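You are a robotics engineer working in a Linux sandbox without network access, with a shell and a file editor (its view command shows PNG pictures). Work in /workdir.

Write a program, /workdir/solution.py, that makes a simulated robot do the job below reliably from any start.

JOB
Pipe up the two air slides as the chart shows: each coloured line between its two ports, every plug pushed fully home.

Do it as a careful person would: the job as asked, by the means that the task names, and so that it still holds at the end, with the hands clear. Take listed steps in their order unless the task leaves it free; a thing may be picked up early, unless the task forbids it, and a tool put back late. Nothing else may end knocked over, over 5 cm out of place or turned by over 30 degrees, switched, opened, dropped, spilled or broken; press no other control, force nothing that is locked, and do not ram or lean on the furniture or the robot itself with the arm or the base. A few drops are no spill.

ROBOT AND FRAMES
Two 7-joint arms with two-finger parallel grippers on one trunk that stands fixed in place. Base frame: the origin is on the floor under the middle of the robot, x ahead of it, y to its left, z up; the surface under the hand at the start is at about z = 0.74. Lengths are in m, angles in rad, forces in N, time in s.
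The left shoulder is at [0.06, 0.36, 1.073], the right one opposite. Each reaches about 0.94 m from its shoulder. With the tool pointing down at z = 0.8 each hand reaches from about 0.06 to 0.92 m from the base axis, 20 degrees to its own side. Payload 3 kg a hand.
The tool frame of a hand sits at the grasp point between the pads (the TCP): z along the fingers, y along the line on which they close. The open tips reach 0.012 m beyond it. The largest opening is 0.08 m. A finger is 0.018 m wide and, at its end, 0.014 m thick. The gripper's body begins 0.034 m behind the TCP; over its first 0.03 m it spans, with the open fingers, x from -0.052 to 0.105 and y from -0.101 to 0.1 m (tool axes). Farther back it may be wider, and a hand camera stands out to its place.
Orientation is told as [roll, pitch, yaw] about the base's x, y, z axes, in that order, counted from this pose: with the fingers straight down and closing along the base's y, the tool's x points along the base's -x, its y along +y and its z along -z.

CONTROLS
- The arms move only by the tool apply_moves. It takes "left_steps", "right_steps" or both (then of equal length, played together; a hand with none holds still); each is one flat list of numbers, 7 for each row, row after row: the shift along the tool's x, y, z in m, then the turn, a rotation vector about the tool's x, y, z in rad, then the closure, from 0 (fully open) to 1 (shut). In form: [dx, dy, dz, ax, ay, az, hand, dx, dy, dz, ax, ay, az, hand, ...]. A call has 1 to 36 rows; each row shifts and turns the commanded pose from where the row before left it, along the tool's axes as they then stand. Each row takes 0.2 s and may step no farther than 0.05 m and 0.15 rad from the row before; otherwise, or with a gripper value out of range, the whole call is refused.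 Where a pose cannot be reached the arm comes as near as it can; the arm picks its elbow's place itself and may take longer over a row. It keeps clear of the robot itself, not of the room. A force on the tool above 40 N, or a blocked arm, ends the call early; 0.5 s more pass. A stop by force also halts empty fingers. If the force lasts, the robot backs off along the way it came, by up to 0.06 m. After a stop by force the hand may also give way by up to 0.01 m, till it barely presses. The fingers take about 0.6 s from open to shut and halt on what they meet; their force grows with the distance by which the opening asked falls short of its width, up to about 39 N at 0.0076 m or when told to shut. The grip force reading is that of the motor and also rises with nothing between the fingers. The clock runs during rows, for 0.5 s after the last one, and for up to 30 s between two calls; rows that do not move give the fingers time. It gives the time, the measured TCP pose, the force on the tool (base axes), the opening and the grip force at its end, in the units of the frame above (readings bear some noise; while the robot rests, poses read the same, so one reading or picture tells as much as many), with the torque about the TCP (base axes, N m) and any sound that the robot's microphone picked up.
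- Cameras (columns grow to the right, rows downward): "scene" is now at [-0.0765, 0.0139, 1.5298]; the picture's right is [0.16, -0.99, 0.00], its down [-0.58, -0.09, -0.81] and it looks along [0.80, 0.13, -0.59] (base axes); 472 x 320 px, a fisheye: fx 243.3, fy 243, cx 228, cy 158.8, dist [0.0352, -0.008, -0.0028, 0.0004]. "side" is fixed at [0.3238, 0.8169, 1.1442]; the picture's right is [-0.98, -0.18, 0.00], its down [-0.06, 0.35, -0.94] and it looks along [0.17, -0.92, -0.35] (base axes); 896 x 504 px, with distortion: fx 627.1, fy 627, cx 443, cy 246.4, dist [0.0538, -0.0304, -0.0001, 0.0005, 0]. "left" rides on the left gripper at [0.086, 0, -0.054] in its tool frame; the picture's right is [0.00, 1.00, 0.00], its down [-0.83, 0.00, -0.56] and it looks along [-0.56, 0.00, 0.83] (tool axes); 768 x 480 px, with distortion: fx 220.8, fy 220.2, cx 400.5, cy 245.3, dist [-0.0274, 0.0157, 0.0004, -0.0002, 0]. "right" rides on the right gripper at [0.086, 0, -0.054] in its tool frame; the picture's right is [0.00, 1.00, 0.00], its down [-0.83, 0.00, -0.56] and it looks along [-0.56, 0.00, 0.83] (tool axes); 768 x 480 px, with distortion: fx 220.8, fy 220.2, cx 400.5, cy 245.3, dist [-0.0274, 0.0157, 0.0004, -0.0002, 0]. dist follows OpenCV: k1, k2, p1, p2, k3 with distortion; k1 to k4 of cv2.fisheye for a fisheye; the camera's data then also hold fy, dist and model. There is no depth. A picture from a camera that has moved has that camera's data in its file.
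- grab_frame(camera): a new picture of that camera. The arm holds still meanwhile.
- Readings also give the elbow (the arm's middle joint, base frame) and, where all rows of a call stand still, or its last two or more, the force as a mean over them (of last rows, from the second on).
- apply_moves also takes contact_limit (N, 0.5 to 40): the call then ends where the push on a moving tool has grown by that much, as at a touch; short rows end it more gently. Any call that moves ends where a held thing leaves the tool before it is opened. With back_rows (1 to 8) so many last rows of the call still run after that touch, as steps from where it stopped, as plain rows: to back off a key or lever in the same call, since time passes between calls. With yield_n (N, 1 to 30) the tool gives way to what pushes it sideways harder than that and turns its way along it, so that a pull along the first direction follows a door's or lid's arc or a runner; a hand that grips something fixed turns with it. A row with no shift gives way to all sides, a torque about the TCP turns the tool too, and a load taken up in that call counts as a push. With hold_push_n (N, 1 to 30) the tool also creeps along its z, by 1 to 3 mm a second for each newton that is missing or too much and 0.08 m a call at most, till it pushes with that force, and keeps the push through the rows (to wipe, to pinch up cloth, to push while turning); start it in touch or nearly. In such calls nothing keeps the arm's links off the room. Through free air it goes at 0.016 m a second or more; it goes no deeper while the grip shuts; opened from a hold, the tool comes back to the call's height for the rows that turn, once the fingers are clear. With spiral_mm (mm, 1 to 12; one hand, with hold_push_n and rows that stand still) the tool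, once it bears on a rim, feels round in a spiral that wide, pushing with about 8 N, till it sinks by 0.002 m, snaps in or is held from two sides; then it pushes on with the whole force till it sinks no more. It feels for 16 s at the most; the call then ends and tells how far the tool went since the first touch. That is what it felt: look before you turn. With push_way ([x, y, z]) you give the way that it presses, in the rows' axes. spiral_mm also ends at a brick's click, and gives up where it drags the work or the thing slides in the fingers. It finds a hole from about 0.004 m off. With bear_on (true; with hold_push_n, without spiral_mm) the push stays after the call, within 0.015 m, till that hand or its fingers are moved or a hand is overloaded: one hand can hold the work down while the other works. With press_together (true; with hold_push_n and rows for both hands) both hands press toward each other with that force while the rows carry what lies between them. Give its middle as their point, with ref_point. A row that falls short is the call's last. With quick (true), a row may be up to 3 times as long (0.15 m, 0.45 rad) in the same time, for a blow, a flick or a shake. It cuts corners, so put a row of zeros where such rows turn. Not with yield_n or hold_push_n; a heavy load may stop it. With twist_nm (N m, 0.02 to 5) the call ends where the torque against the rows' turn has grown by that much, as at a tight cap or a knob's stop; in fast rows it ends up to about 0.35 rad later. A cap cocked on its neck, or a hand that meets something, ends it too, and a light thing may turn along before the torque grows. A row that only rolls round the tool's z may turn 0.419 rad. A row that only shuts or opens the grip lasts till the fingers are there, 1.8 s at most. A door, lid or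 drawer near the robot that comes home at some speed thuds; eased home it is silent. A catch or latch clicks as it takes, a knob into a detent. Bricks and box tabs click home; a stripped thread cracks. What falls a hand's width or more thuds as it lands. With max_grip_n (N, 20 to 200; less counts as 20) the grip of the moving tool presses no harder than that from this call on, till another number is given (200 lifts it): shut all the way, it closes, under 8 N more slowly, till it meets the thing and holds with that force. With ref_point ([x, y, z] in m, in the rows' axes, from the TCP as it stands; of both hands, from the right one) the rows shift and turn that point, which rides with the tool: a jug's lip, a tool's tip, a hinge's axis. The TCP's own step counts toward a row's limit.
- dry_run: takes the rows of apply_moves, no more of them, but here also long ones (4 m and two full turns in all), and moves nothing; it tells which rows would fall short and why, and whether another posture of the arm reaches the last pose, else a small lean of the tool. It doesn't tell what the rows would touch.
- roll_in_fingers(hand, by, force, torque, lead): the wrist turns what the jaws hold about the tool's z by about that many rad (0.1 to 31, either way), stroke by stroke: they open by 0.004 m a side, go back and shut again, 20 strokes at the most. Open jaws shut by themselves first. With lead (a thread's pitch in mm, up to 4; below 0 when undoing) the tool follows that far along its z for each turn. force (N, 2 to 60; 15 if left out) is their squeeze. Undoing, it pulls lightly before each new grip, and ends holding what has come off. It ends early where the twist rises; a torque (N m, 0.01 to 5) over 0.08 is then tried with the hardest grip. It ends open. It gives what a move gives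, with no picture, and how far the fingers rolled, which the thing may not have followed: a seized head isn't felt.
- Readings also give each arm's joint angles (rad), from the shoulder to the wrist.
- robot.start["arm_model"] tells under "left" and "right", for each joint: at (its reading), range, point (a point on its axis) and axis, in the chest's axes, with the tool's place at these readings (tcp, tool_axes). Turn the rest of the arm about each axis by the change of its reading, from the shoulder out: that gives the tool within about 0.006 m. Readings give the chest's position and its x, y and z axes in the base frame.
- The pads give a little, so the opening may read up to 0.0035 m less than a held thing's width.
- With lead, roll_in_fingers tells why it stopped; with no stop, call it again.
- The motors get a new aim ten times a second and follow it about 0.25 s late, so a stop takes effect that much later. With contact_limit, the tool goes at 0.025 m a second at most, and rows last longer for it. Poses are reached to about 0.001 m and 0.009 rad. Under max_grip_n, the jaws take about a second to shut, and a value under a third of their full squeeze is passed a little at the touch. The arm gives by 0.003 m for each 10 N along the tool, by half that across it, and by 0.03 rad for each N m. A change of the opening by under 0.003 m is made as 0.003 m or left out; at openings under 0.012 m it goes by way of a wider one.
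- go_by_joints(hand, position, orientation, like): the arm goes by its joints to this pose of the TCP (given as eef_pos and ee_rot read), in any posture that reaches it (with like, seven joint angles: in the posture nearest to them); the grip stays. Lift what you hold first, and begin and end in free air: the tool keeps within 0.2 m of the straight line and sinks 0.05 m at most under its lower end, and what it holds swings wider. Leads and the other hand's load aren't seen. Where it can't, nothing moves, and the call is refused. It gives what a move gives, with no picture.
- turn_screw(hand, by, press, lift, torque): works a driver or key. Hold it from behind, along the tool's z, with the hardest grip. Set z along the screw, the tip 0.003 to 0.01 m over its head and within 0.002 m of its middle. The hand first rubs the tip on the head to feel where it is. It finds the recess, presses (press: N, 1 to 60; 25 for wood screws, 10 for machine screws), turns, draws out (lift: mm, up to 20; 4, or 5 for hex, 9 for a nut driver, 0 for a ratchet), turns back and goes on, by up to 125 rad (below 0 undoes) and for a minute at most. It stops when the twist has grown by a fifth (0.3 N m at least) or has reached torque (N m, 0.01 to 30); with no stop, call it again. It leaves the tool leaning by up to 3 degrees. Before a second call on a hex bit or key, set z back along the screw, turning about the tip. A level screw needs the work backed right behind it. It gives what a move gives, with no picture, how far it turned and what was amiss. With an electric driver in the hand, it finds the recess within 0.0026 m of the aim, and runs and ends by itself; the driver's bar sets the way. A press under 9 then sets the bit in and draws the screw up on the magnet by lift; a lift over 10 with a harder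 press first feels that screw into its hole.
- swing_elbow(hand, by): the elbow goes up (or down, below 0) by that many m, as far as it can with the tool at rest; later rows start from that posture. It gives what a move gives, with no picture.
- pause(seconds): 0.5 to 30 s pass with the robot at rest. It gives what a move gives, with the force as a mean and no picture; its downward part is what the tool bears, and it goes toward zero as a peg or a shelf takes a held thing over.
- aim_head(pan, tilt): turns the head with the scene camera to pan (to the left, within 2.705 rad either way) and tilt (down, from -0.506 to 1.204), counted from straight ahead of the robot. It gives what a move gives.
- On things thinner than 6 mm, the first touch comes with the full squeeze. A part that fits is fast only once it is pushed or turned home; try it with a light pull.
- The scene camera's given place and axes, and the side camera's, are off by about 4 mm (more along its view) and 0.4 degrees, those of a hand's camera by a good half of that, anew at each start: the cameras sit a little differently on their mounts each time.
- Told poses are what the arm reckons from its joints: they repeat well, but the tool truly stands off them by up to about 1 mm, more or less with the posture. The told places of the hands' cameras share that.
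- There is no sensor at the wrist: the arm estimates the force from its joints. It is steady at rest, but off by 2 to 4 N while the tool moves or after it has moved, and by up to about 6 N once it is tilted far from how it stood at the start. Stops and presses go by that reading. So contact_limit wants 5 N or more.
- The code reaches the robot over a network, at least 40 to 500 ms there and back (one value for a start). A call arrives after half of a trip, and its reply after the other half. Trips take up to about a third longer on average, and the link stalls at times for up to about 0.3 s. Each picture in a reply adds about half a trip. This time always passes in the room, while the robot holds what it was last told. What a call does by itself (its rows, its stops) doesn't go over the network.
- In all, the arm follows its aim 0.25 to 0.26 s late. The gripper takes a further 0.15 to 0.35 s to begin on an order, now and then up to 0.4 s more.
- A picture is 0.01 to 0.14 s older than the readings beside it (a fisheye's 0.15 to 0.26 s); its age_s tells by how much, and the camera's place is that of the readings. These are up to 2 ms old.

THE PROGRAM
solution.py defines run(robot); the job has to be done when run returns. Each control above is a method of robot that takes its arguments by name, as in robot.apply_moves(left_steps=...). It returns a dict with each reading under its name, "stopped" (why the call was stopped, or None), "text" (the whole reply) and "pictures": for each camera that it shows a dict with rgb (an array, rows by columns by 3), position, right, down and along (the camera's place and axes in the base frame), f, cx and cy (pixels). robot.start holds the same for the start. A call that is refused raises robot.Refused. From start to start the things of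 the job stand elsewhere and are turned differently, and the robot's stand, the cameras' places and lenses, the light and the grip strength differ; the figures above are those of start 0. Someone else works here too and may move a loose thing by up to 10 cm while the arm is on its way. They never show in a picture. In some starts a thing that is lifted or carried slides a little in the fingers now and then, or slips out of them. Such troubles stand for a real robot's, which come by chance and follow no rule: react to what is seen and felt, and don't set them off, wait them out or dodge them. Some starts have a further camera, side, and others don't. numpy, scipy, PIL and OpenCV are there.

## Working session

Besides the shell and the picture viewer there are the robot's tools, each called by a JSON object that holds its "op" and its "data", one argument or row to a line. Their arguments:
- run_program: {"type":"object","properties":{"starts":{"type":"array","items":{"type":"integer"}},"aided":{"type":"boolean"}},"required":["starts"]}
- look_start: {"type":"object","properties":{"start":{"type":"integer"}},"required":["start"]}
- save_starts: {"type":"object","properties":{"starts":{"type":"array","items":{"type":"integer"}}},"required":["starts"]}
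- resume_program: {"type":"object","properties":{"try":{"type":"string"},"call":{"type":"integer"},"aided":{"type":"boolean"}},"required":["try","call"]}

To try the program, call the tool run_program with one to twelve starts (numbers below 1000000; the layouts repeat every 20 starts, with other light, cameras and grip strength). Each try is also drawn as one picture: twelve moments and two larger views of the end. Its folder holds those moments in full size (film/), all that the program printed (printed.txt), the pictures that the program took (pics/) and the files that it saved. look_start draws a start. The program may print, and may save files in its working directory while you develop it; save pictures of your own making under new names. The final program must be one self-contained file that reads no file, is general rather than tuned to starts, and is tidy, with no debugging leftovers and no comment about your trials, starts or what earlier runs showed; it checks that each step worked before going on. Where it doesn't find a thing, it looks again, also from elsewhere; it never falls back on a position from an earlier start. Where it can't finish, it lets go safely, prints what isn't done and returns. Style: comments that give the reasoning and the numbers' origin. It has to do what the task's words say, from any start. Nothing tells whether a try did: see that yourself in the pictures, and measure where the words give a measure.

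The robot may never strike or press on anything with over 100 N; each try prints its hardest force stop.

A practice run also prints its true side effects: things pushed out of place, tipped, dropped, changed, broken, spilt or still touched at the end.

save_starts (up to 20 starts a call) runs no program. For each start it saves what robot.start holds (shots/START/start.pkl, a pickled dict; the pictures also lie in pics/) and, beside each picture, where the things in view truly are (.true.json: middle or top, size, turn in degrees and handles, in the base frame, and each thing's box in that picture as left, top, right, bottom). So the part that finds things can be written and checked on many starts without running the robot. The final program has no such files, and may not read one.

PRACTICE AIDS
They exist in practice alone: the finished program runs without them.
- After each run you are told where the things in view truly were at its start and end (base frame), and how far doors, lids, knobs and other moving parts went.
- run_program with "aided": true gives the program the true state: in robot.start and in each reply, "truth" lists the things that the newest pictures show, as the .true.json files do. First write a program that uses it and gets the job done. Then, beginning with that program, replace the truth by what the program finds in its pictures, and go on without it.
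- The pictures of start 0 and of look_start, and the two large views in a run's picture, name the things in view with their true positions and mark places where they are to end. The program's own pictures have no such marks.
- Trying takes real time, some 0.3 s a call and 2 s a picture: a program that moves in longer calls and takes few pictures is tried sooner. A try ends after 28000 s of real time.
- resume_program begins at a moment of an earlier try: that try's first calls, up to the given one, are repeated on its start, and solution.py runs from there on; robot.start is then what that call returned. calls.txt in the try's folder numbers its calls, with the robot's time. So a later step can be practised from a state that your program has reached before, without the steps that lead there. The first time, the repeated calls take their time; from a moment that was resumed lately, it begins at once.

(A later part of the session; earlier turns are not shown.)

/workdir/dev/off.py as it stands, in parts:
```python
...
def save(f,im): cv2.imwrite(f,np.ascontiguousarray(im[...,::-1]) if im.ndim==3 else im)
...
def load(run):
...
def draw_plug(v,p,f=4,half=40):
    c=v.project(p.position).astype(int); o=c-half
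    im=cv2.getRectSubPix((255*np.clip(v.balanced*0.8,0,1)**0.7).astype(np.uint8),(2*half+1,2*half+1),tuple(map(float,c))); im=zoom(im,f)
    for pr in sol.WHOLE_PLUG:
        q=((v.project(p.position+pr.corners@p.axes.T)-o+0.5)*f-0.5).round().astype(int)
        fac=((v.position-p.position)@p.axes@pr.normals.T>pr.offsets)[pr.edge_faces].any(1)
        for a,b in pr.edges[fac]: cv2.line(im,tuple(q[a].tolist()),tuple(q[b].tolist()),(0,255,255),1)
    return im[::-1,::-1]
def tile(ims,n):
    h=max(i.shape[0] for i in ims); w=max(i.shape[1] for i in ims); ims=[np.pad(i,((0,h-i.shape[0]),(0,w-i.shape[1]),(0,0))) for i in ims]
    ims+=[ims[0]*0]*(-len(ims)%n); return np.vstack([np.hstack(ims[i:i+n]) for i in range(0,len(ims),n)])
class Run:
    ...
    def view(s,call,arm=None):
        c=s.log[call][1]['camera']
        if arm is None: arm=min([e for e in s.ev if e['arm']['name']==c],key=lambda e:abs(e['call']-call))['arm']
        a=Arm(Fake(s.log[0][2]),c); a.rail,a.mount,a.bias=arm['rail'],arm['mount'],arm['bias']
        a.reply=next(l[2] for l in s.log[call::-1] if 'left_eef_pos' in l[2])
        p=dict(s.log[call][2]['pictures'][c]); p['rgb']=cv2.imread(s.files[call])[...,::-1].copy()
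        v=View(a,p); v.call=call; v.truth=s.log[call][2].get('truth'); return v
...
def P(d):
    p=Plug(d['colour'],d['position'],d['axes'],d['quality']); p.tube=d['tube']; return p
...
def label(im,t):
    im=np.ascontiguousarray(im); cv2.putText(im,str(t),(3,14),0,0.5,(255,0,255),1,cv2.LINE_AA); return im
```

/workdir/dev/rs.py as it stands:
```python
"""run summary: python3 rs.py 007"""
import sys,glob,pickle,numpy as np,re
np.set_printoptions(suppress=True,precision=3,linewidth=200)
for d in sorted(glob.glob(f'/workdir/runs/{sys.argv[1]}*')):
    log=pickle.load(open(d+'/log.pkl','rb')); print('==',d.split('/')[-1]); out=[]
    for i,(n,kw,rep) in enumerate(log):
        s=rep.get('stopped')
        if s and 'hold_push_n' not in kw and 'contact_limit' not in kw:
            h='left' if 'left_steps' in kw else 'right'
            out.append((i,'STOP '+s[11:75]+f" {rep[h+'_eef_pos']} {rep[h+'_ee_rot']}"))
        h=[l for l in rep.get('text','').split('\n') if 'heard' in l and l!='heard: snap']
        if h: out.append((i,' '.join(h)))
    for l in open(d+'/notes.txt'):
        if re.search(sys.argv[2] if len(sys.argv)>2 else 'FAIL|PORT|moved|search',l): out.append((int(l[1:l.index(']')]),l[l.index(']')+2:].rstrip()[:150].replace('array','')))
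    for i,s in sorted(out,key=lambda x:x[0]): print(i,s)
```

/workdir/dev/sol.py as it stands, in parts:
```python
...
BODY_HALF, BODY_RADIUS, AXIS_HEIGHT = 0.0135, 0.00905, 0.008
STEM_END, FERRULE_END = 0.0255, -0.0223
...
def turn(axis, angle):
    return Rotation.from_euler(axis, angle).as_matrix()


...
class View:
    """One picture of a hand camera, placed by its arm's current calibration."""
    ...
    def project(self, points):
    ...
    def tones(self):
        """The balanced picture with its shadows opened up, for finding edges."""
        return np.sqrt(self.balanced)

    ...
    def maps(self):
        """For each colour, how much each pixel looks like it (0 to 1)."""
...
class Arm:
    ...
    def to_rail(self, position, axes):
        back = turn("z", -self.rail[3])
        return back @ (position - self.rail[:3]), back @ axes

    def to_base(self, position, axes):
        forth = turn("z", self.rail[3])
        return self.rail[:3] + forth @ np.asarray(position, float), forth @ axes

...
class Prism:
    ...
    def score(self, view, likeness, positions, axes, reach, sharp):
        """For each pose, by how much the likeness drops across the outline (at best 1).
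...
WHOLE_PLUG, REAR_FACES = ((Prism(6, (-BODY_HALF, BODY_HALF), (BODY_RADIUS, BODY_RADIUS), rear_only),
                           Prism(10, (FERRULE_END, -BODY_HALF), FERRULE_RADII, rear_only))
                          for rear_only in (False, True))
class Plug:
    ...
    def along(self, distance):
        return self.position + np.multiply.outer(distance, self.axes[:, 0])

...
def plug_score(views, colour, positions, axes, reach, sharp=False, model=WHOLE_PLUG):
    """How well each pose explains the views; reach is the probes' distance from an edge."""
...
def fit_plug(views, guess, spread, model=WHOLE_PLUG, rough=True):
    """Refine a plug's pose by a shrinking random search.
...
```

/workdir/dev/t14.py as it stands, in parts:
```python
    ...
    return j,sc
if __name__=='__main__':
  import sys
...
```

```bash
cd /workdir/dev; cp -r parts /workdir/dev/parts_009; python3 rs.py '009_start2[0167]' 'FAIL|PORT|NOSNAP|slid|search|moved' | sed 's/  */ /g; s/ 0.008 \]/]/' | cut -c1-190
```

```text
== 009_start20
54 PORT 1 left red [-0.0746 0.1755] 0.09 q 1.35 body 0.0 [0.0171 0.0171] 0.0 clean yaw 0.09 0
80 PORT 2 left red [-0.0653 0.0911] -0.3 q 1.33 body 0.0 [0.0171 0.0171] 0.0 clean yaw -0.3 0
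106 PORT 0 left yellow [-0.0567 0.3822] 0.1 q 1.11 body 0.0 [0.0171 0.0171] 0.0 clean yaw 0.1 0
126 PORT 3 left yellow [-0.0489 0.2983] 0.09 q 1.06 body 0.0 [0.0171 0.0171] 0.0 clean yaw 0.09 0
139 slid [0.0041 0.0045]
152 PORT 0 left yellow [-0.0951 0.3597] 0.92 q 1.1 body 0.0 [0.0171 0.0171] 0.0 clean yaw 0.92 0
180 PORT 8 right black [-0.1155 -0.3223] -0.35 q 1.04 body 0.0 [0.0171 0.0171] 0.0 clean yaw -0.35 0
203 PORT 9 right green [-0.0824 -0.0347] 0.25 q 1.13 body 0.0 [0.0171 0.0171] 0.0 clean yaw 0.25 0
229 PORT 6 right blue [-0.0589 -0.0918] 0.33 q 1.19 body 0.0 [0.0171 0.0171] 0.0 clean yaw 0.33 0
255 PORT 7 right blue [-0.0319 -0.1718] 0.33 q 1.19 body 0.14 [0.0212 0.0212] 0.0 clean yaw 0.03 0
281 PORT 4 right green [-0.1117 0.0127] 1.14 q 1.19 body 0.06 [0.0199 0.0199] 0.0 clean yaw 0.94 0
289 FAIL 4 the plug slipped out of the fingers
298 PORT 4 right green [-0.1155 -0.0023] 1.12 q 1.19 body 0.33 [0.0186 0.0186] 0.0 clean yaw 1.02 0
312 heard: thud
318 PORT 8 right black [-0.1131 -0.3389] -0.08 q 1.09 body 0.0 [0.0171 0.0171] 0.0 clean yaw -0.08 0
344 PORT 5 right black [-0.0813 -0.2414] -0.41 q 0.94 body 0.23 [0.0186 0.0166] 0.03 clean yaw -0.31 0
348 FAIL 5 the plug has been moved
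361 PORT 5 right black [-0.0497 -0.217] 0.08 q 1.03 body 0.6 [0.0131 0.0171] 0.03 clean yaw 0.08 0
368 PORT 5 right black [-0.0499 -0.2172] 0.07 q 1.11 body 0.6 [0.0146 0.0186] 0.03 clean yaw -0.03 0
399 moved 4
408 PORT 4 right green [-0.1122 -0.0365] 0.27 q 1.18 tube 1.44 [0.011 0.011] 0.0 clean yaw 1.12 0
424 moved 4
431 PORT 4 right green [-0.1626 -0.0847] 1.07 q 1.16 body 1.66 [0.0224 0.0184] 0.0 clean yaw 1.47 0
445 slid [0.0035 0.0035]
== 009_start21
52 PORT 7 right blue [-0.119 -0.1758] 0.02 q 1.24 body 0.0 [0.0171 0.0171] 0.0 clean yaw 0.02 0
82 PORT 9 right green [-0.083 -0.0344] -0.0 q 1.25 body 0.28 [0.0224 0.0224] 0.0 clean yaw 0.4 0
89 FAIL 9 the fingers met something on their way down
98 PORT 9 right green [-0.0827 -0.0344] -0.0 q 1.28 body 0.7 [0.0224 0.0224] 0.0 clean yaw 0.4 0
105 PORT 6 right blue [-0.0988 -0.0691] 0.33 q 1.24 tube 0.96 [0.011 0.011] 0.0 clean yaw 0.33 0
112 PORT 8 right black [-0.1491 -0.3046] -0.07 q 1.11 body 0.0 [0.0171 0.0171] 0.0 clean yaw -0.07 0
141 PORT 6 right blue [-0.0988 -0.069] 0.32 q 1.24 tube 0.96 [0.011 0.011] 0.0 clean yaw 0.32 0
150 PORT 0 left yellow [-0.074 0.2302] -0.02 q 1.12 body 0.13 [0.0171 0.0131] 0.0 clean yaw -0.02 0
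179 PORT 6 right blue [-0.0988 -0.0689] 0.33 q 1.25 tube 0.96 [0.011 0.011] 0.0 clean yaw 0.33 0
188 PORT 3 left yellow [-0.0763 0.1464] -0.03 q 1.13 body 0.18 [0.0171 0.0131] 0.0 clean yaw -0.03 0
215 PORT 1 left red [-0.0721 0.189] 0.1 q 1.36 body 0.0 [0.0171 0.0171] 0.0 clean yaw 0.1 0
241 PORT 2 left red [-0.0691 0.1059] -0.2 q 1.15 body 0.42 [0.0171 0.0171] -0.05 clean yaw -0.2 0
269 PORT 6 right blue [-0.0988 -0.069] 0.32 q 1.24 tube 0.96 [0.011 0.011] 0.0 clean yaw 0.37 0
276 PORT 6 right blue [-0.0986 -0.069] 0.33 q 1.24 tube 0.96 [0.011 0.011] 0.0 clean yaw 0.33 0
296 PORT 4 left green [-0.0824 0.0497] -0.0 q 1.25 body 0.0 [0.0171 0.0171] 0.0 clean yaw -0.0 0
326 PORT 6 right blue [-0.1296 -0.0538] 0.62 q 1.26 body 0.65 [0.0172 0.0212] 0.0 clean yaw 0.92 0
333 PORT 6 right blue [-0.1295 -0.0539] 0.62 q 1.27 body 0.59 [0.0172 0.0212] 0.0 clean yaw 0.92 0
363 PORT 5 right black [-0.1072 -0.1774] 0.44 q 1.14 body 0.18 [0.0131 0.0171] 0.0 clean yaw 0.44 0
394 PORT 9 right green [-0.0868 -0.031] -0.02 q 1.01 body 0.77 [0.0159 0.0169] 0.05 clean yaw 0.18 0
== 009_start26
50 PORT 5 right black [-0.0828 -0.2428] -0.27 q 1.15 body 0.0 [0.0171 0.0171] 0.0 clean yaw -0.27 0
70 PORT 8 right black [-0.1105 -0.3218] -0.04 q 1.17 body 0.0 [0.0171 0.0171] 0.0 clean yaw -0.04 0
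90 PORT 9 right green [-0.0329 0.0089] 0.12 q 1.24 body 0.02 [0.0186 0.0186] 0.0 clean yaw 0.02 0
115 moved 7
124 PORT 2 left red [-0.1223 -0.0776] -0.28 q 1.25 body 0.0 [0.0171 0.0171] 0.0 clean yaw -0.28 0
144 PORT 1 left red [-0.1199 0.0874] -0.02 q 1.37 body 0.0 [0.0171 0.0171] 0.0 clean yaw -0.02 0
170 PORT 2 left red [-0.1597 0.0193] -0.97 q 1.37 body 0.0 [0.0171 0.0171] 0.0 clean yaw -0.97 0
200 PORT 6 right blue [-0.1326 -0.1315] -0.39 q 1.1 tube 1.0 [0.011 0.011] 0.0 clean yaw -0.39 0
207 PORT 5 right black [-0.1476 -0.1372] 1.47 q 0.55 tube 1.35 [0.011 0.011] 0.0 clean yaw 1.11 0
216 PORT 3 left yellow [-0.0767 0.277] -0.11 q 1.11 body 0.17 [0.0171 0.0131] 0.0 clean yaw -0.11 0
237 PORT 0 left yellow [-0.072 0.356 0.008] 0.49 q 1.11 body 0.0 [0.0171 0.0171] 0.0 clean yaw 0.49 0
265 PORT 5 right black [-0.1474 -0.1372] 1.46 q 0.58 tube 1.77 [0.01 0.007] 0.0 clean yaw 1.5 0
272 PORT 4 right green [-0.074 0.0563] 1.18 q 1.24 tube 1.35 [0.011 0.011] 0.0 clean yaw 1.04 0
279 PORT 4 right green [-0.0743 0.0563] 1.17 q 1.26 tube 1.37 [0.011 0.011] 0.0 clean yaw 1.03 0
285 STOP row 1 (right hand): the force on the tool passed its limit at 40 [0.6042, -0.1596, 0.7526] [0.0, 0.005, 1.033]
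298 PORT 5 right black [-0.1378 -0.155] -2.17 q 0.66 body 10.67 [0.0111 0.0131] -0.05 DIRTY yaw -2.17 0
304 moved 8
311 PORT 6 right blue [-0.1125 -0.1467] -0.41 q 1.05 tube 1.03 [0.011 0.011] 0.0 clean yaw -0.41 0
320 PORT 3 left yellow [-0.1523 0.1153] -0.9 q 1.08 body 0.0 [0.0171 0.0171] 0.0 clean yaw -0.9 0
336 NOSNAP 3
341 slid [0.0021 0.0007]
344 NOSNAP 3
349 slid [0.0004 0.001 ]
352 NOSNAP 3
353 FAIL relay True 0.0152 [3.201 1.9984 0.5 ] [-0.0391 0.0954 0.0524] None
356 FAIL 3 the plug could not be brought home
369 PORT 6 right blue [-0.1125 -0.1468] -0.41 q 1.05 tube 1.01 [0.011 0.011] 0.0 clean yaw -0.41 0
378 PORT 3 left yellow [-0.1198 0.1038] -0.7 q 1.07 body 0.33 [0.0186 0.0186] 0.0 clean yaw -0.6 0
406 PORT 6 right blue [-0.1126 -0.1467] -0.4 q 1.05 tube 1.02 [0.011 0.011] 0.0 clean yaw -0.4 0
413 PORT 6 right blue [-0.1123 -0.1467] -0.41 q 1.05 tube 1.0 [0.011 0.011] 0.0 clean yaw -0.45 0
431 PORT 7 right blue [-0.1289 -0.1648] -0.01 q 1.26 body 0.0 [0.0171 0.0171] 0.0 clean yaw -0.01 0
457 PORT 6 right blue [-0.1271 -0.0412] 0.67 q 1.21 body 0.0 [0.0171 0.0171] 0.0 clean yaw 0.67 0
482 moved 8
489 PORT 4 right green [-0.0614 -0.0032] 1.01 q 1.24 tube 1.92 [0.011 0.011] 0.03 clean yaw 0.7 0
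496 PORT 4 right green [-0.0616 -0.0033] 1.01 q 1.26 tube 1.74 [0.011 0.011] 0.0 clean yaw 0.65 0
510 STOP row 4 (right hand): the force on the tool passed its limit at 46 [0.6229, -0.3177, 0.8663] [0.054, 0.389, 0.044]
512 STOP row 3 (right hand): the force on the tool passed its limit at 52 [0.5897, -0.3089, 0.87] [0.059, 0.371, 0.052]
512 heard: pop
514 PORT 5 right black [-0.1547 -0.2519] 0.11 q 1.17 body 0.18 [0.0171 0.0171] 0.03 clean yaw 0.11 0
530 NOSNAP 5
535 slid [0.0041 0.0037]
549 FAIL check 7
559 search -0.13 {'yellow': 0, 'red': 0, 'green': 1, 'blue': 0, 'black': 1}
578 PORT 8 right black [-0.0951 -0.3524] -1.12 q 1.13 body 0.13 [0.0212 0.0212] 0.0 clean yaw -0.82 0
604 PORT 7 right blue [-0.0148 -0.2159] -0.74 q 1.14 tube 1.16 [0.011 0.011] 0.0 clean yaw 0.03 0
611 PORT 7 right blue [-0.015 -0.2157] -0.73 q 1.12 tube 1.16 [0.011 0.011] 0.0 clean yaw 0.03 0
628 moved 7
635 PORT 7 right blue [-0.0705 -0.1143] -0.26 q 1.27 body 0.81 [0.0131 0.0171] -0.03 clean yaw -0.26 0
642 PORT 7 right blue [-0.0706 -0.1142] -0.25 q 1.26 body 0.85 [0.0131 0.0171] -0.03 clean yaw -0.25 0
668 moved 4
668 search -0.13 {'yellow': 0, 'red': 0, 'green': 0, 'blue': 0, 'black': 0}
678 search -0.13 {'yellow': 0, 'red': 0, 'green': 0, 'blue': 0, 'black': 0}
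690 search -0.22 {'yellow': 0, 'red': 0, 'green': 0, 'blue': 0, 'black': 0}
700 search -0.22 {'yellow': 0, 'red': 0, 'green': 0, 'blue': 0, 'black': 0}
712 search -0.07 {'yellow': 0, 'red': 0, 'green': 0, 'blue': 0, 'black': 0}
722 search -0.07 {'yellow': 0, 'red': 0, 'green': 0, 'blue': 0, 'black': 0}
== 009_start27
56 PORT 6 left blue [-0.1202 -0.1081] -0.0 q 1.23 body 0.0 [0.0171 0.0171] 0.0 clean yaw -0.0 0
86 PORT 9 right green [-0.0659 -0.0045] 0.26 q 1.22 body 0.0 [0.0171 0.0161] 0.0 clean yaw 0.26 0
106 PORT 7 right blue [-0.1288 -0.1923] -0.63 q 1.22 body 0.0 [0.0171 0.0171] 0.0 clean yaw -0.63 0
132 PORT 8 right black [-0.0828 -0.3449] 0.07 q 1.11 body 0.0 [0.0171 0.0171] 0.0 clean yaw 0.07 0
155 PORT 5 right black [-0.0885 -0.261] 0.06 q 1.08 body 0.0 [0.0171 0.0171] 0.0 clean yaw 0.06 0
168 slid [0.006 0.0067]
173 slid [0.0035 0.0018]
178 slid [0.0017 0.0013]
179 FAIL relay True 0.017 [-0.9003 0.2992 -0.4 ] [-0.0263 -0.0063 0.0487] stopped in row 1 (right hand): the force on the tool changed by as much as w
182 FAIL 5 the plug could not be brought home
194 PORT 4 left green [-0.1004 0.0708] -0.07 q 1.15 body 0.0 [0.0171 0.0171] 0.0 clean yaw -0.07 0
224 PORT 3 left yellow [-0.1403 0.2434] -0.42 q 1.09 body 0.4 [0.0171 0.0131] 0.0 clean yaw -0.42 0
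255 PORT 1 left red [-0.0544 0.2513] 0.05 q 1.34 body 0.0 [0.0171 0.0171] 0.0 clean yaw 0.05 0
281 PORT 2 left red [-0.0489 0.1671] 0.16 q 1.32 body 0.0 [0.0171 0.0171] 0.0 clean yaw 0.16 0
307 PORT 0 left yellow [-0.102 0.3175] 0.85 q 1.11 body 0.02 [0.0186 0.0186] 0.0 clean yaw 0.75 0
336 PORT 5 left black [-0.1266 -0.2422] -0.2 q 1.15 body 0.33 [0.0171 0.0171] 0.0 clean yaw -0.2 0
366 PORT 8 right black [-0.1272 -0.2951] -1.13 q 1.14 body 0.0 [0.0171 0.0171] 0.0 clean yaw -1.13 0
392 PORT 9 right green [-0.16 -0.0422] -0.84 q 1.21 tube 0.96 [0.011 0.011] 0.0 clean yaw -0.93 0
410 PORT 9 right green [-0.1941 -0.0412] -0.78 q 1.15 body 0.0 [0.0171 0.0171] 0.0 clean yaw -0.78 0
```

```bash
cd /workdir/dev; python3 rs.py '009_start3[37]' 'FAIL|PORT|NOSNAP|slid|search|moved' | sed 's/  */ /g; s/ 0.008 \]/]/; s/\[0.0171 0.0171\] 0.0 clean yaw.*//' | cut -c1-150 | head -90; for s in 20 27; do grep -B2 slid ../runs/009_start$s/notes.txt | cut -c1-130; done
```

```text
== 009_start33
52 PORT 1 left red [-0.0666 0.1769] 0.23 q 1.34 body 0.0 
72 PORT 2 left red [-0.0477 0.095] 0.19 q 1.37 body 0.0 
98 PORT 0 left yellow [-0.0361 0.3321] -0.13 q 1.03 body 0.0 
124 PORT 4 left green [-0.0754 0.0321] 0.15 q 1.21 body 0.0 
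150 PORT 3 left yellow [-0.0478 0.2484] 0.07 q 1.1 body 0.0 
176 PORT 1 left red [-0.0941 0.2111] 0.27 q 1.33 body 0.0 
204 PORT 7 right blue [-0.1292 -0.0895] 0.25 q 1.28 body 0.24 [0.0199 0.0199] 0.0 clean yaw 0.45 0
230 PORT 5 right black [-0.1386 -0.2408] -0.26 q 1.22 body 0.0 
256 PORT 8 right black [-0.1618 -0.3105] -1.23 q 1.15 body 0.0 
269 slid [0.0072 0.0043]
272 NOSNAP 8
277 slid [0.0024 0.0019]
280 NOSNAP 8
285 slid [0.0011 0.0007]
288 NOSNAP 8
289 FAIL relay True 0.0169 [ 1.7013 1.098 -0.9 ] [-0.038 -0.2382 0.0611] None
292 FAIL 8 the plug could not be brought home
301 PORT 8 right black [-0.1174 -0.2612] -0.74 q 1.15 body 0.32 [0.0186 0.0186] 0.0 clean yaw -0.84 0
314 slid [0.0049 0.0045]
327 PORT 9 right green [-0.0457 -0.0611] 0.01 q 1.29 body 0.0 
352 moved 6
359 PORT 6 right blue [-0.0565 -0.015] 0.77 q 1.17 tube 1.56 [0.011 0.007] 0.0 clean yaw 0.77 0
377 PORT 6 right blue [-0.1031 -0.0772] 1.05 q 1.15 tube 1.94 [0.011 0.011] 0.0 clean yaw 1.23 0
397 PORT 6 right blue [-0.1035 -0.077] 1.05 q 1.2 tube 2.31 [0.011 0.015] 0.0 clean yaw -1.47 0
416 PORT 6 right blue [-0.1035 -0.0788] 0.85 q 1.14 tube 2.55 [0.011 0.011] 0.0 clean yaw 1.3 0
434 PORT 6 right blue [-0.1035 -0.0788] 0.83 q 1.1 tube 2.99 [0.011 0.011] 0.03 clean yaw 1.42 0
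452 PORT 6 right blue [-0.1031 -0.0791] 0.79 q 1.13 body 2.74 [0.0131 0.0131] 0.0 DIRTY yaw 0.79 0
471 PORT 6 right blue [-0.1324 -0.0243] 0.71 q 1.27 body 0.41 [0.0186 0.0186] 0.0 clean yaw 0.61 0
487 NOSNAP 6
492 slid [0.0065 0.0027]
495 NOSNAP 6
500 slid [0.0005 0.0011]
501 FAIL relay True 0.0169 [ 1.4007 0.5984 -0.4 ] [-0.0263 -0.0543 0.054 ] stopped in row 1 (right hand): the force on the tool changed by as much as 
504 FAIL 6 the plug could not be brought home
507 STOP row 3 (right hand): the force on the tool passed its limit at 47 [0.5155, -0.0543, 0.9159] [0.019, -0.443, -0.088]
519 PORT 6 right blue [-0.1197 -0.0396] 0.66 q 1.24 body 1.21 [0.0186 0.0146] 0.03 clean yaw 0.56 0
547 FAIL check 5
557 search -0.13 {'yellow': 0, 'red': 0, 'green': 0, 'blue': 0, 'black': 0}
567 search -0.13 {'yellow': 0, 'red': 0, 'green': 0, 'blue': 0, 'black': 0}
579 search -0.22 {'yellow': 0, 'red': 0, 'green': 0, 'blue': 0, 'black': 0}
589 search -0.22 {'yellow': 0, 'red': 0, 'green': 0, 'blue': 0, 'black': 0}
607 moved 5
607 search -0.13 {'yellow': 0, 'red': 0, 'green': 0, 'blue': 0, 'black': 0}
617 search -0.13 {'yellow': 0, 'red': 0, 'green': 0, 'blue': 0, 'black': 0}
629 search -0.22 {'yellow': 0, 'red': 0, 'green': 0, 'blue': 0, 'black': 0}
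639 search -0.22 {'yellow': 0, 'red': 0, 'green': 0, 'blue': 0, 'black': 0}
657 moved 5
657 search -0.13 {'yellow': 0, 'red': 0, 'green': 0, 'blue': 0, 'black': 0}
667 search -0.13 {'yellow': 0, 'red': 0, 'green': 0, 'blue': 0, 'black': 0}
679 search -0.22 {'yellow': 0, 'red': 0, 'green': 0, 'blue': 0, 'black': 0}
689 search -0.22 {'yellow': 0, 'red': 0, 'green': 0, 'blue': 0, 'black': 0}
701 search -0.07 {'yellow': 0, 'red': 0, 'green': 0, 'blue': 0, 'black': 0}
717 moved 5
717 search -0.13 {'yellow': 0, 'red': 0, 'green': 0, 'blue': 0, 'black': 0}
727 search -0.13 {'yellow': 0, 'red': 0, 'green': 0, 'blue': 0, 'black': 0}
739 search -0.22 {'yellow': 0, 'red': 0, 'green': 0, 'blue': 0, 'black': 0}
749 search -0.22 {'yellow': 0, 'red': 0, 'green': 0, 'blue': 0, 'black': 0}
761 search -0.07 {'yellow': 0, 'red': 0, 'green': 0, 'blue': 0, 'black': 0}
778 PORT 5 left black [-0.0142 -0.005 0.0461] 0.01 q 0.84 tube 1.24 [0.011 0.015] 0.0 clean yaw 0.06 0
787 heard: pop
817 PORT 5 left black [-0.1734 0.0351] 0.71 q 1.04 body 0.0 
== 009_start37
50 PORT 8 right black [-0.0587 -0.2246] 0.0 q 1.18 body 0.0 
78 PORT 2 left red [-0.0832 0.1379] -0.45 q 1.34 body 0.0 
108 PORT 7 right blue [-0.1537 -0.1403] 0.04 q 1.23 body 0.68 [0.0171 0.0131] 0.0 clean yaw 0.04 0
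117 PORT 1 left red [-0.044 0.2144] -0.32 q 1.36 body 0.06 [0.0199 0.0199] 0.0 clean yaw -0.12 0
147 PORT 9 right green [-0.0836 -0.0458] 0.5 q 1.21 body 0.0 
171 PORT 6 left blue [-0.1547 -0.0559] 0.06 q 1.25 body 0.04 [0.0141 0.0171] 0.0 clean yaw 0.06 0
198 PORT 0 left yellow [-0.1006 0.3404] -0.51 q 1.1 body 0.0 
211 slid [0.0026 0.0021]
227 PORT 4 left green [-0.1738 0.0218] 0.91 q 1.2 tube 1.19 [0.011 0.011] 0.0 clean yaw 1.45 0
236 PORT 7 right blue [-0.1357 -0.1533] -0.0 q 1.24 body 0.73 [0.0171 0.0131] 0.0 clean yaw -0.0 0
243 PORT 5 right black [-0.0538 -0.1372] 0.24 q 1.18 body 0.0 
272 moved 3
272 search -0.13 {'yellow': 0, 'red': 0, 'green': 2, 'blue': 1, 'black': 0}
289 PORT 3 left yellow [-0.1096 0.2387] -0.27 q 0.94 tube 1.09 [0.011 0.007] 0.0 clean yaw -0.45 0
298 PORT 7 right blue [-0.1244 -0.1746] -0.25 q 1.25 body 0.93 [0.0171 0.0131] 0.0 clean yaw -0.25 0
307 PORT 4 left green [-0.1733 0.0224] 0.89 q 1.21 tube 1.09 [0.011 0.007] 0.0 clean yaw 1.07 0
316 PORT 9 right green [-0.1426 0.0145] 0.64 q 1.22 tube 1.25 [0.011 0.011] 0.0 clean yaw -1.56 0
323 PORT 7 right blue [-0.1244 -0.1748] -0.26 q 1.26 body 1.03 [0.0171 0.0131] 0.0 clean yaw -0.26 0
351 FAIL 3 no grip is within reach
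362 PORT 9 right green [-0.1399 0.0126] 0.92 q 1.24 body 1.03 [0.0184 0.0194] 0.0 clean yaw 0.52 0
368 moved 3
368 search -0.13 {'yellow': 0, 'red': 0, 'green': 2, 'blue': 0, 'black': 0}
387 PORT 4 left green [-0.1703 0.0221] 1.11 q 1.23 body 1.58 [0.0171 0.0131] 0.0 clean yaw 1.11 0
395 moved 3
395 search -0.13 {'yellow': 0, 'red': 0, 'green': 2, 'blue': 0, 'black': 0}
411 moved 3
411 search -0.13 {'yellow': 0, 'red': 0, 'green': 2, 'blue': 0, 'black': 0}
[137]   held q 0.67 d [-7.2  0.9  3.1] [-0.11  0.01  0.01] tip [-7.2  1.1  2.8] true_err [-7.1  0.2  3.1]
[139]   held q 0.64 d [-6.6  0.8  3.3] [-0.12 -0.01  0.01] tip [-6.6  1.1  3.5] true_err [-6.2  0.7  2.9]
[139] slid [0.0041 0.0045]
--
[443]   held q 0.68 d [8.7 0.1 1.3] [ 0.26  0.06 -0.  ] tip [ 8.6  0.  -0.2] true_err [ 1.3 -0.1 -0.2]
[445]   held q 0.67 d [ 8.7 -0.3  1.5] [0.31 0.05 0.  ] tip [ 8.7 -0.2  0.1] true_err [ 1.1  0.1 -0.9]
[445] slid [0.0035 0.0035]
[166]   held q 0.45 d [-9.   0.5  5. ] [-0.04  0.01  0.01] tip [-9.   0.9  4.7] true_err [-8.7  0.5  4.6]
[168]   held q 0.51 d [-10.5  -0.5   5.3] [ 0.03  0.   -0.02] tip [-10.5  -0.8   5.2] true_err [-9.4 -0.5  5.1]
[168] slid [0.006  0.0067]
[171]   held q 0.49 d [-1.5  0.1 -1.5] [-0.02  0.08  0.  ] tip [-1.6  0.  -3.4] true_err [-9.6  0.3  3.6]
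[173]   held q 0.51 d [-1.8 -0.1  1. ] [-0.01 -0.03  0.01] tip [-1.9  0.1  1.6] true_err [-9.7  0.9  6.1]
[173] slid [0.0035 0.0018]
[176]   held q 0.47 d [ 1.3  0.1 -1. ] [-0.01  0.02  0.  ] tip [ 1.3  0.2 -1.6] true_err [-8.8  0.3  5.6]
[178]   held q 0.46 d [-2.   0.2  0.4] [-0.02 -0.02  0.  ] tip [-2.   0.3  1. ] true_err [-11.3   0.9   6.7]
[178] slid [0.0017 0.0013]
```

```bash
cd /workdir/dev; cat > heldset.py <<'E'
"""cache crops of held pictures with the truth"""
from off import *
import sys,os
def items(pat):
    for run in sorted(glob.glob('../runs/'+pat)):
        r=Run(run.split('/')[-1]); name=run.split('/')[-1].replace('_start',':')[1:]; last=-9
        for e in r.ev:
            if e['kind']=='held':
                v=r.view(e['call'],e['arm']); g=P(e['guess'])
                if not v.truth: continue
                c=v.arm.to_base(g.along(0.002),np.eye(3))[0]
                t=min([t for t in v.truth if t['name']==g.colour+' plug'],key=lambda t:np.linalg.norm(c-t['centre']))
                pos,ax=v.arm.to_rail(np.array(t['centre']),turn('z',np.radians(t['yaw']+90))@turn('y',-np.radians(t['tilt']-90)))
                first=e['call']-last>10 or (e['call']-last==2 and first); last=e['call']
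                yield name,v,g,Plug(g.colour,pos-0.002*ax[:,0],ax),P(e['plug']),first
if __name__=='__main__':
    ims=[]
    for name,v,g,t,p,first in items(sys.argv[1]):
        d=(t.position-g.position)*1000; dp=np.degrees(np.arcsin(t.axes[2,0])-np.arcsin(g.axes[2,0])); e=(p.position-t.position)*1000
        if first and (np.abs(d).max()>2.5 or abs(dp)>2.5 or np.abs(e).max()>4):
            print(name,v.call,g.colour,'true-guess',d.round(0),round(dp),'fit err',e.round(0),v.opening); ims.append(label(draw_plug(v,p,2,50),f'{name}:{v.call}'))
    save('a.png',tile(ims[:32],8))
E
python3 heldset.py '009*'
```

```text
09:20 137 yellow true-guess [-0.  1. -0.] 0 fit err [-7.  0.  3.] 0.0171
09:20 139 yellow true-guess [-0.  0.  0.] 0 fit err [-6.  1.  3.] 0.0171
09:20 443 green true-guess [7. 0. 1.] -2 fit err [ 1. -0. -0.] 0.015
09:20 445 green true-guess [ 8. -0.  2.] -2 fit err [ 1.  0. -1.] 0.015
09:23 92 yellow true-guess [-0. -0. -0.] 0 fit err [16.  0.  0.] 0.0172
09:23 94 yellow true-guess [-1. -1. -0.] 0 fit err [12.  1.  2.] 0.0172
09:23 120 yellow true-guess [-0.  0. -0.] -1 fit err [-7. -0.  4.] 0.017
09:26 331 yellow true-guess [-0.  0. -2.] 12 fit err [ 5. -0. -2.] 0.0167
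09:26 333 yellow true-guess [-1.  0. -2.] 12 fit err [ 3. -0. -2.] 0.0167
09:26 525 black true-guess [ 0. -0. -0.] 0 fit err [-7. -0.  5.] 0.0171
09:26 591 black true-guess [-4. -0. -1.] -1 fit err [ 0. -0.  1.] 0.0171
09:27 166 black true-guess [-0.  0.  0.] 0 fit err [-9.  0.  5.] 0.0172
09:27 168 black true-guess [-1.  0.  0.] 0 fit err [-9. -0.  5.] 0.0172
09:33 241 black true-guess [ 0. -0. -1.] 0 fit err [-0.  1.  6.] 0.0173
09:33 267 black true-guess [-1.  0. -1.] 1 fit err [-10.  -1.   7.] 0.0169
09:33 312 black true-guess [-0. -0. -1.] 0 fit err [-6.  0.  5.] 0.0173
09:33 314 black true-guess [-0. -0. -1.] 0 fit err [-6.  0.  5.] 0.0173
09:33 830 black true-guess [0. 0. 0.] 2 fit err [-4. -0.  9.] 0.0169
09:37 61 black true-guess [-1. -1. -1.] 0 fit err [-8.  2.  5.] 0.0171
09:37 89 red true-guess [-1.  0. -0.] 3 fit err [ 1.  0. -0.] 0.0168
09:37 91 red true-guess [-1. -0. -1.] 3 fit err [0. 0. 1.] 0.0168
09:37 256 black true-guess [ 0. -1. -0.] 0 fit err [-4.  1.  4.] 0.0171
```

View /workdir/dev/a.png

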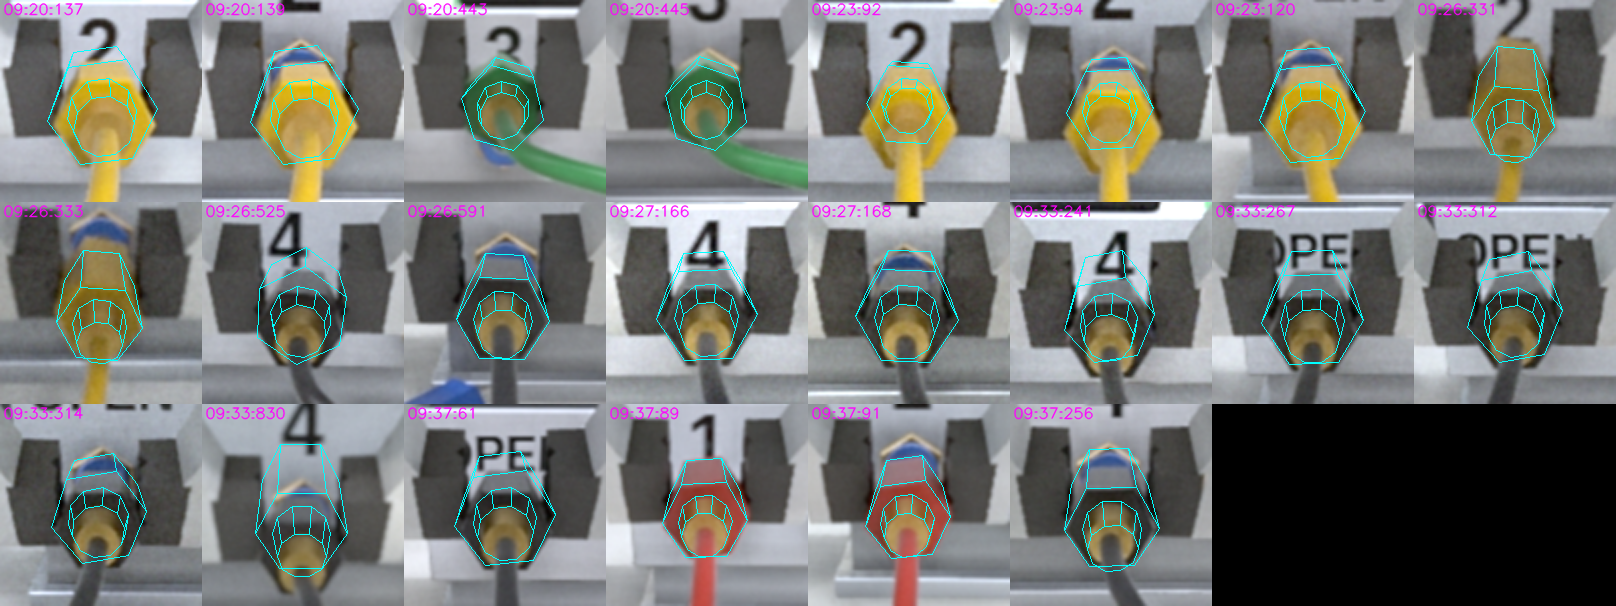

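```bash
cd /workdir/dev; cat > mkheld.py <<'E'
from heldset import *
out=[]
for name,v,g,t,p,first in items(sys.argv[1]):
    c=v.project(t.position).astype(int); o=c-70; sl=np.s_[o[1]:o[1]+140,o[0]:o[0]+140]
    w=View.__new__(View); w.__dict__.update(position=v.position,axes=v.axes,dist=v.dist,lens=v.lens.copy(),opening=v.opening,tool=v.tool,call=v.call,
        balanced=v.balanced[sl].copy(),tones=v.tones[sl].copy(),maps={k:v.maps[k][sl].copy() for k in (g.colour,'yellow')})
    w.lens[:2,2]-=o; out.append((name,w,g,t,first))
pickle.dump(out,open('held.pkl','wb')); print(len(out))
E
python3 mkheld.py '00[89]*'
cat > t18.py <<'E'
from off import *
import sys,time
D=pickle.load(open('held.pkl','rb'))
def grid_fit(view, guess, wfinal=0.0, prior=1.0, K=4):
    ray = guess.position - view.position; ray /= np.linalg.norm(ray)
    up = np.cross(ray, guess.axes[:, 1])
    far, high, roll = (g.ravel() for g in np.meshgrid(np.arange(-0.012, 0.0121, 0.003), np.arange(-0.008, 0.0081, 0.0005), np.arange(-2, 4) * np.pi / 18))
    positions = guess.position + np.outer(far, ray) + np.outer(high, up)
    axes = guess.axes @ Rotation.from_euler("x", roll[:, None]).as_matrix()
    scores = REAR_FACES[0].score(view, view.maps[guess.colour], positions, axes, 1.8, True)
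    def merit(positions, axes):
        s = (1-wfinal)*plug_score([view], guess.colour, positions, axes, 0.0005, True, REAR_FACES)
        if wfinal: s = s + wfinal*plug_score([view], guess.colour, positions, axes, 0.0005, True, WHOLE_PLUG)
        return s - prior*(5 * np.linalg.norm(positions - guess.position, axis=1) + 0.2 * np.linalg.norm(axes[:, :, 0] - guess.axes[:, 0], axis=1))
    starts = [guess]
    for _ in range(K):
        best = np.argmax(scores)
        starts.append(Plug(guess.colour, positions[best], axes[best]))
        scores[(np.abs(far - far[best]) < 0.004) & (np.abs(high - high[best]) < 0.0012)] = -9
    fits = []
    for plug in starts:
        pitches = np.arange(-0.5, 0.51, 0.01)
        ax = Rotation.from_rotvec(np.outer(pitches, guess.axes[:, 1])).as_matrix() @ plug.axes
        pos = plug.along(-BODY_HALF) + BODY_HALF * ax[:, :, 0]
        best = np.argmax(merit(pos, ax))
        fits.append(fit_plug([view], Plug(guess.colour, pos[best], ax[best]), (0.0015, 0.0004, 0.0004, 0.05, 0.02, 0.015), REAR_FACES, rough=False))
    return max(fits, key=lambda p: merit(p.position[None], p.axes[None])[0])
def bench(name,f,step=2):
    t0=time.time(); res={}; ims=[]
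    for mode in (0,1):
        rng=np.random.default_rng(1); E=[];C=[]
        for n,v,g,t,first in D[mode::step]:
            ax=v.tool[1]; y=ax[:,1]; x=t.axes[:,0]-y*(y@t.axes[:,0]); x/=np.linalg.norm(x); A=np.c_[x,y,np.cross(x,y)]; pos=t.position-y*((t.position-v.tool[0])@y)
            g=Plug(t.colour,pos+mode*rng.uniform(-1,1,3)*(0.006,0,0.004),A@turn('y',mode*rng.uniform(-.25,.25)))
            p=f(v,g); e=(p.along(STEM_END)-t.along(STEM_END))*1000; E.append(e); C.append(t.colour)
            if abs(e[2])>2 or abs(e[0])>5: ims.append(label(draw_plug(v,p,2,50),f'{n}:{v.call} {e[0]:.0f} {e[2]:.0f}'))
        E=np.array(E); bad=(abs(E[:,2])>2)|(abs(E[:,0])>5)
        print(name,mode,len(E),'bad',bad.sum(),dict(Counter(np.array(C)[bad].tolist())),'med',np.median(E,0).round(1),'sd',E[~bad].std(0).round(2),'%ds'%(time.time()-t0))
    if ims: save('a.png',tile(ims[:32],8))
if __name__=='__main__':
    bench('old',fit_held); bench('grid.5',lambda v,g:grid_fit(v,g,0.5)); bench('grid',grid_fit)
E
python3 t18.py
```

```text
327
old 0 164 bad 26 {'green': 4, 'yellow': 4, 'black': 14, 'blue': 3, 'red': 1} med [ 0.  -0.1  0.6] sd [1.15 0.87 0.74] 5s
old 1 163 bad 53 {'black': 21, 'yellow': 18, 'green': 3, 'red': 5, 'blue': 6} med [ 0.2 -0.   0.7] sd [1.12 1.55 0.87] 11s
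grid.5 0 164 bad 11 {'yellow': 3, 'blue': 4, 'black': 4} med [ 0.3 -0.1  0.4] sd [1.09 1.33 0.62] 11s
grid.5 1 163 bad 34 {'yellow': 6, 'green': 7, 'blue': 10, 'black': 11} med [ 0.3 -0.   0.6] sd [1.3  1.39 0.74] 24s
grid 0 164 bad 23 {'red': 2, 'yellow': 6, 'green': 3, 'black': 7, 'blue': 5} med [-0.  -0.1  0.5] sd [1.23 1.38 0.8 ] 11s
grid 1 163 bad 48 {'green': 10, 'black': 14, 'yellow': 13, 'blue': 9, 'red': 2} med [-0.1  0.   0.8] sd [1.24 1.48 0.86] 22s
```

```bash
cd /workdir/dev; python3 -c "
from t18 import *
bench('grid1',lambda v,g:grid_fit(v,g,1.0));bench('grid.5',lambda v,g:grid_fit(v,g,0.5,0.5))"
```

```text
grid1 0 164 bad 18 {'green': 4, 'red': 2, 'yellow': 4, 'blue': 6, 'black': 2} med [ 0.2 -0.1  0.4] sd [1.16 1.35 0.67] 13s
grid1 1 163 bad 39 {'blue': 12, 'green': 9, 'black': 14, 'red': 1, 'yellow': 3} med [ 0.2 -0.1  0.6] sd [1.27 1.39 0.68] 26s
grid.5 0 164 bad 13 {'yellow': 4, 'green': 1, 'blue': 4, 'black': 4} med [ 0.3 -0.1  0.3] sd [1.12 1.33 0.65] 13s
grid.5 1 163 bad 34 {'yellow': 4, 'green': 7, 'blue': 9, 'black': 13, 'red': 1} med [ 0.2 -0.   0.6] sd [1.37 1.39 0.75] 25s
```

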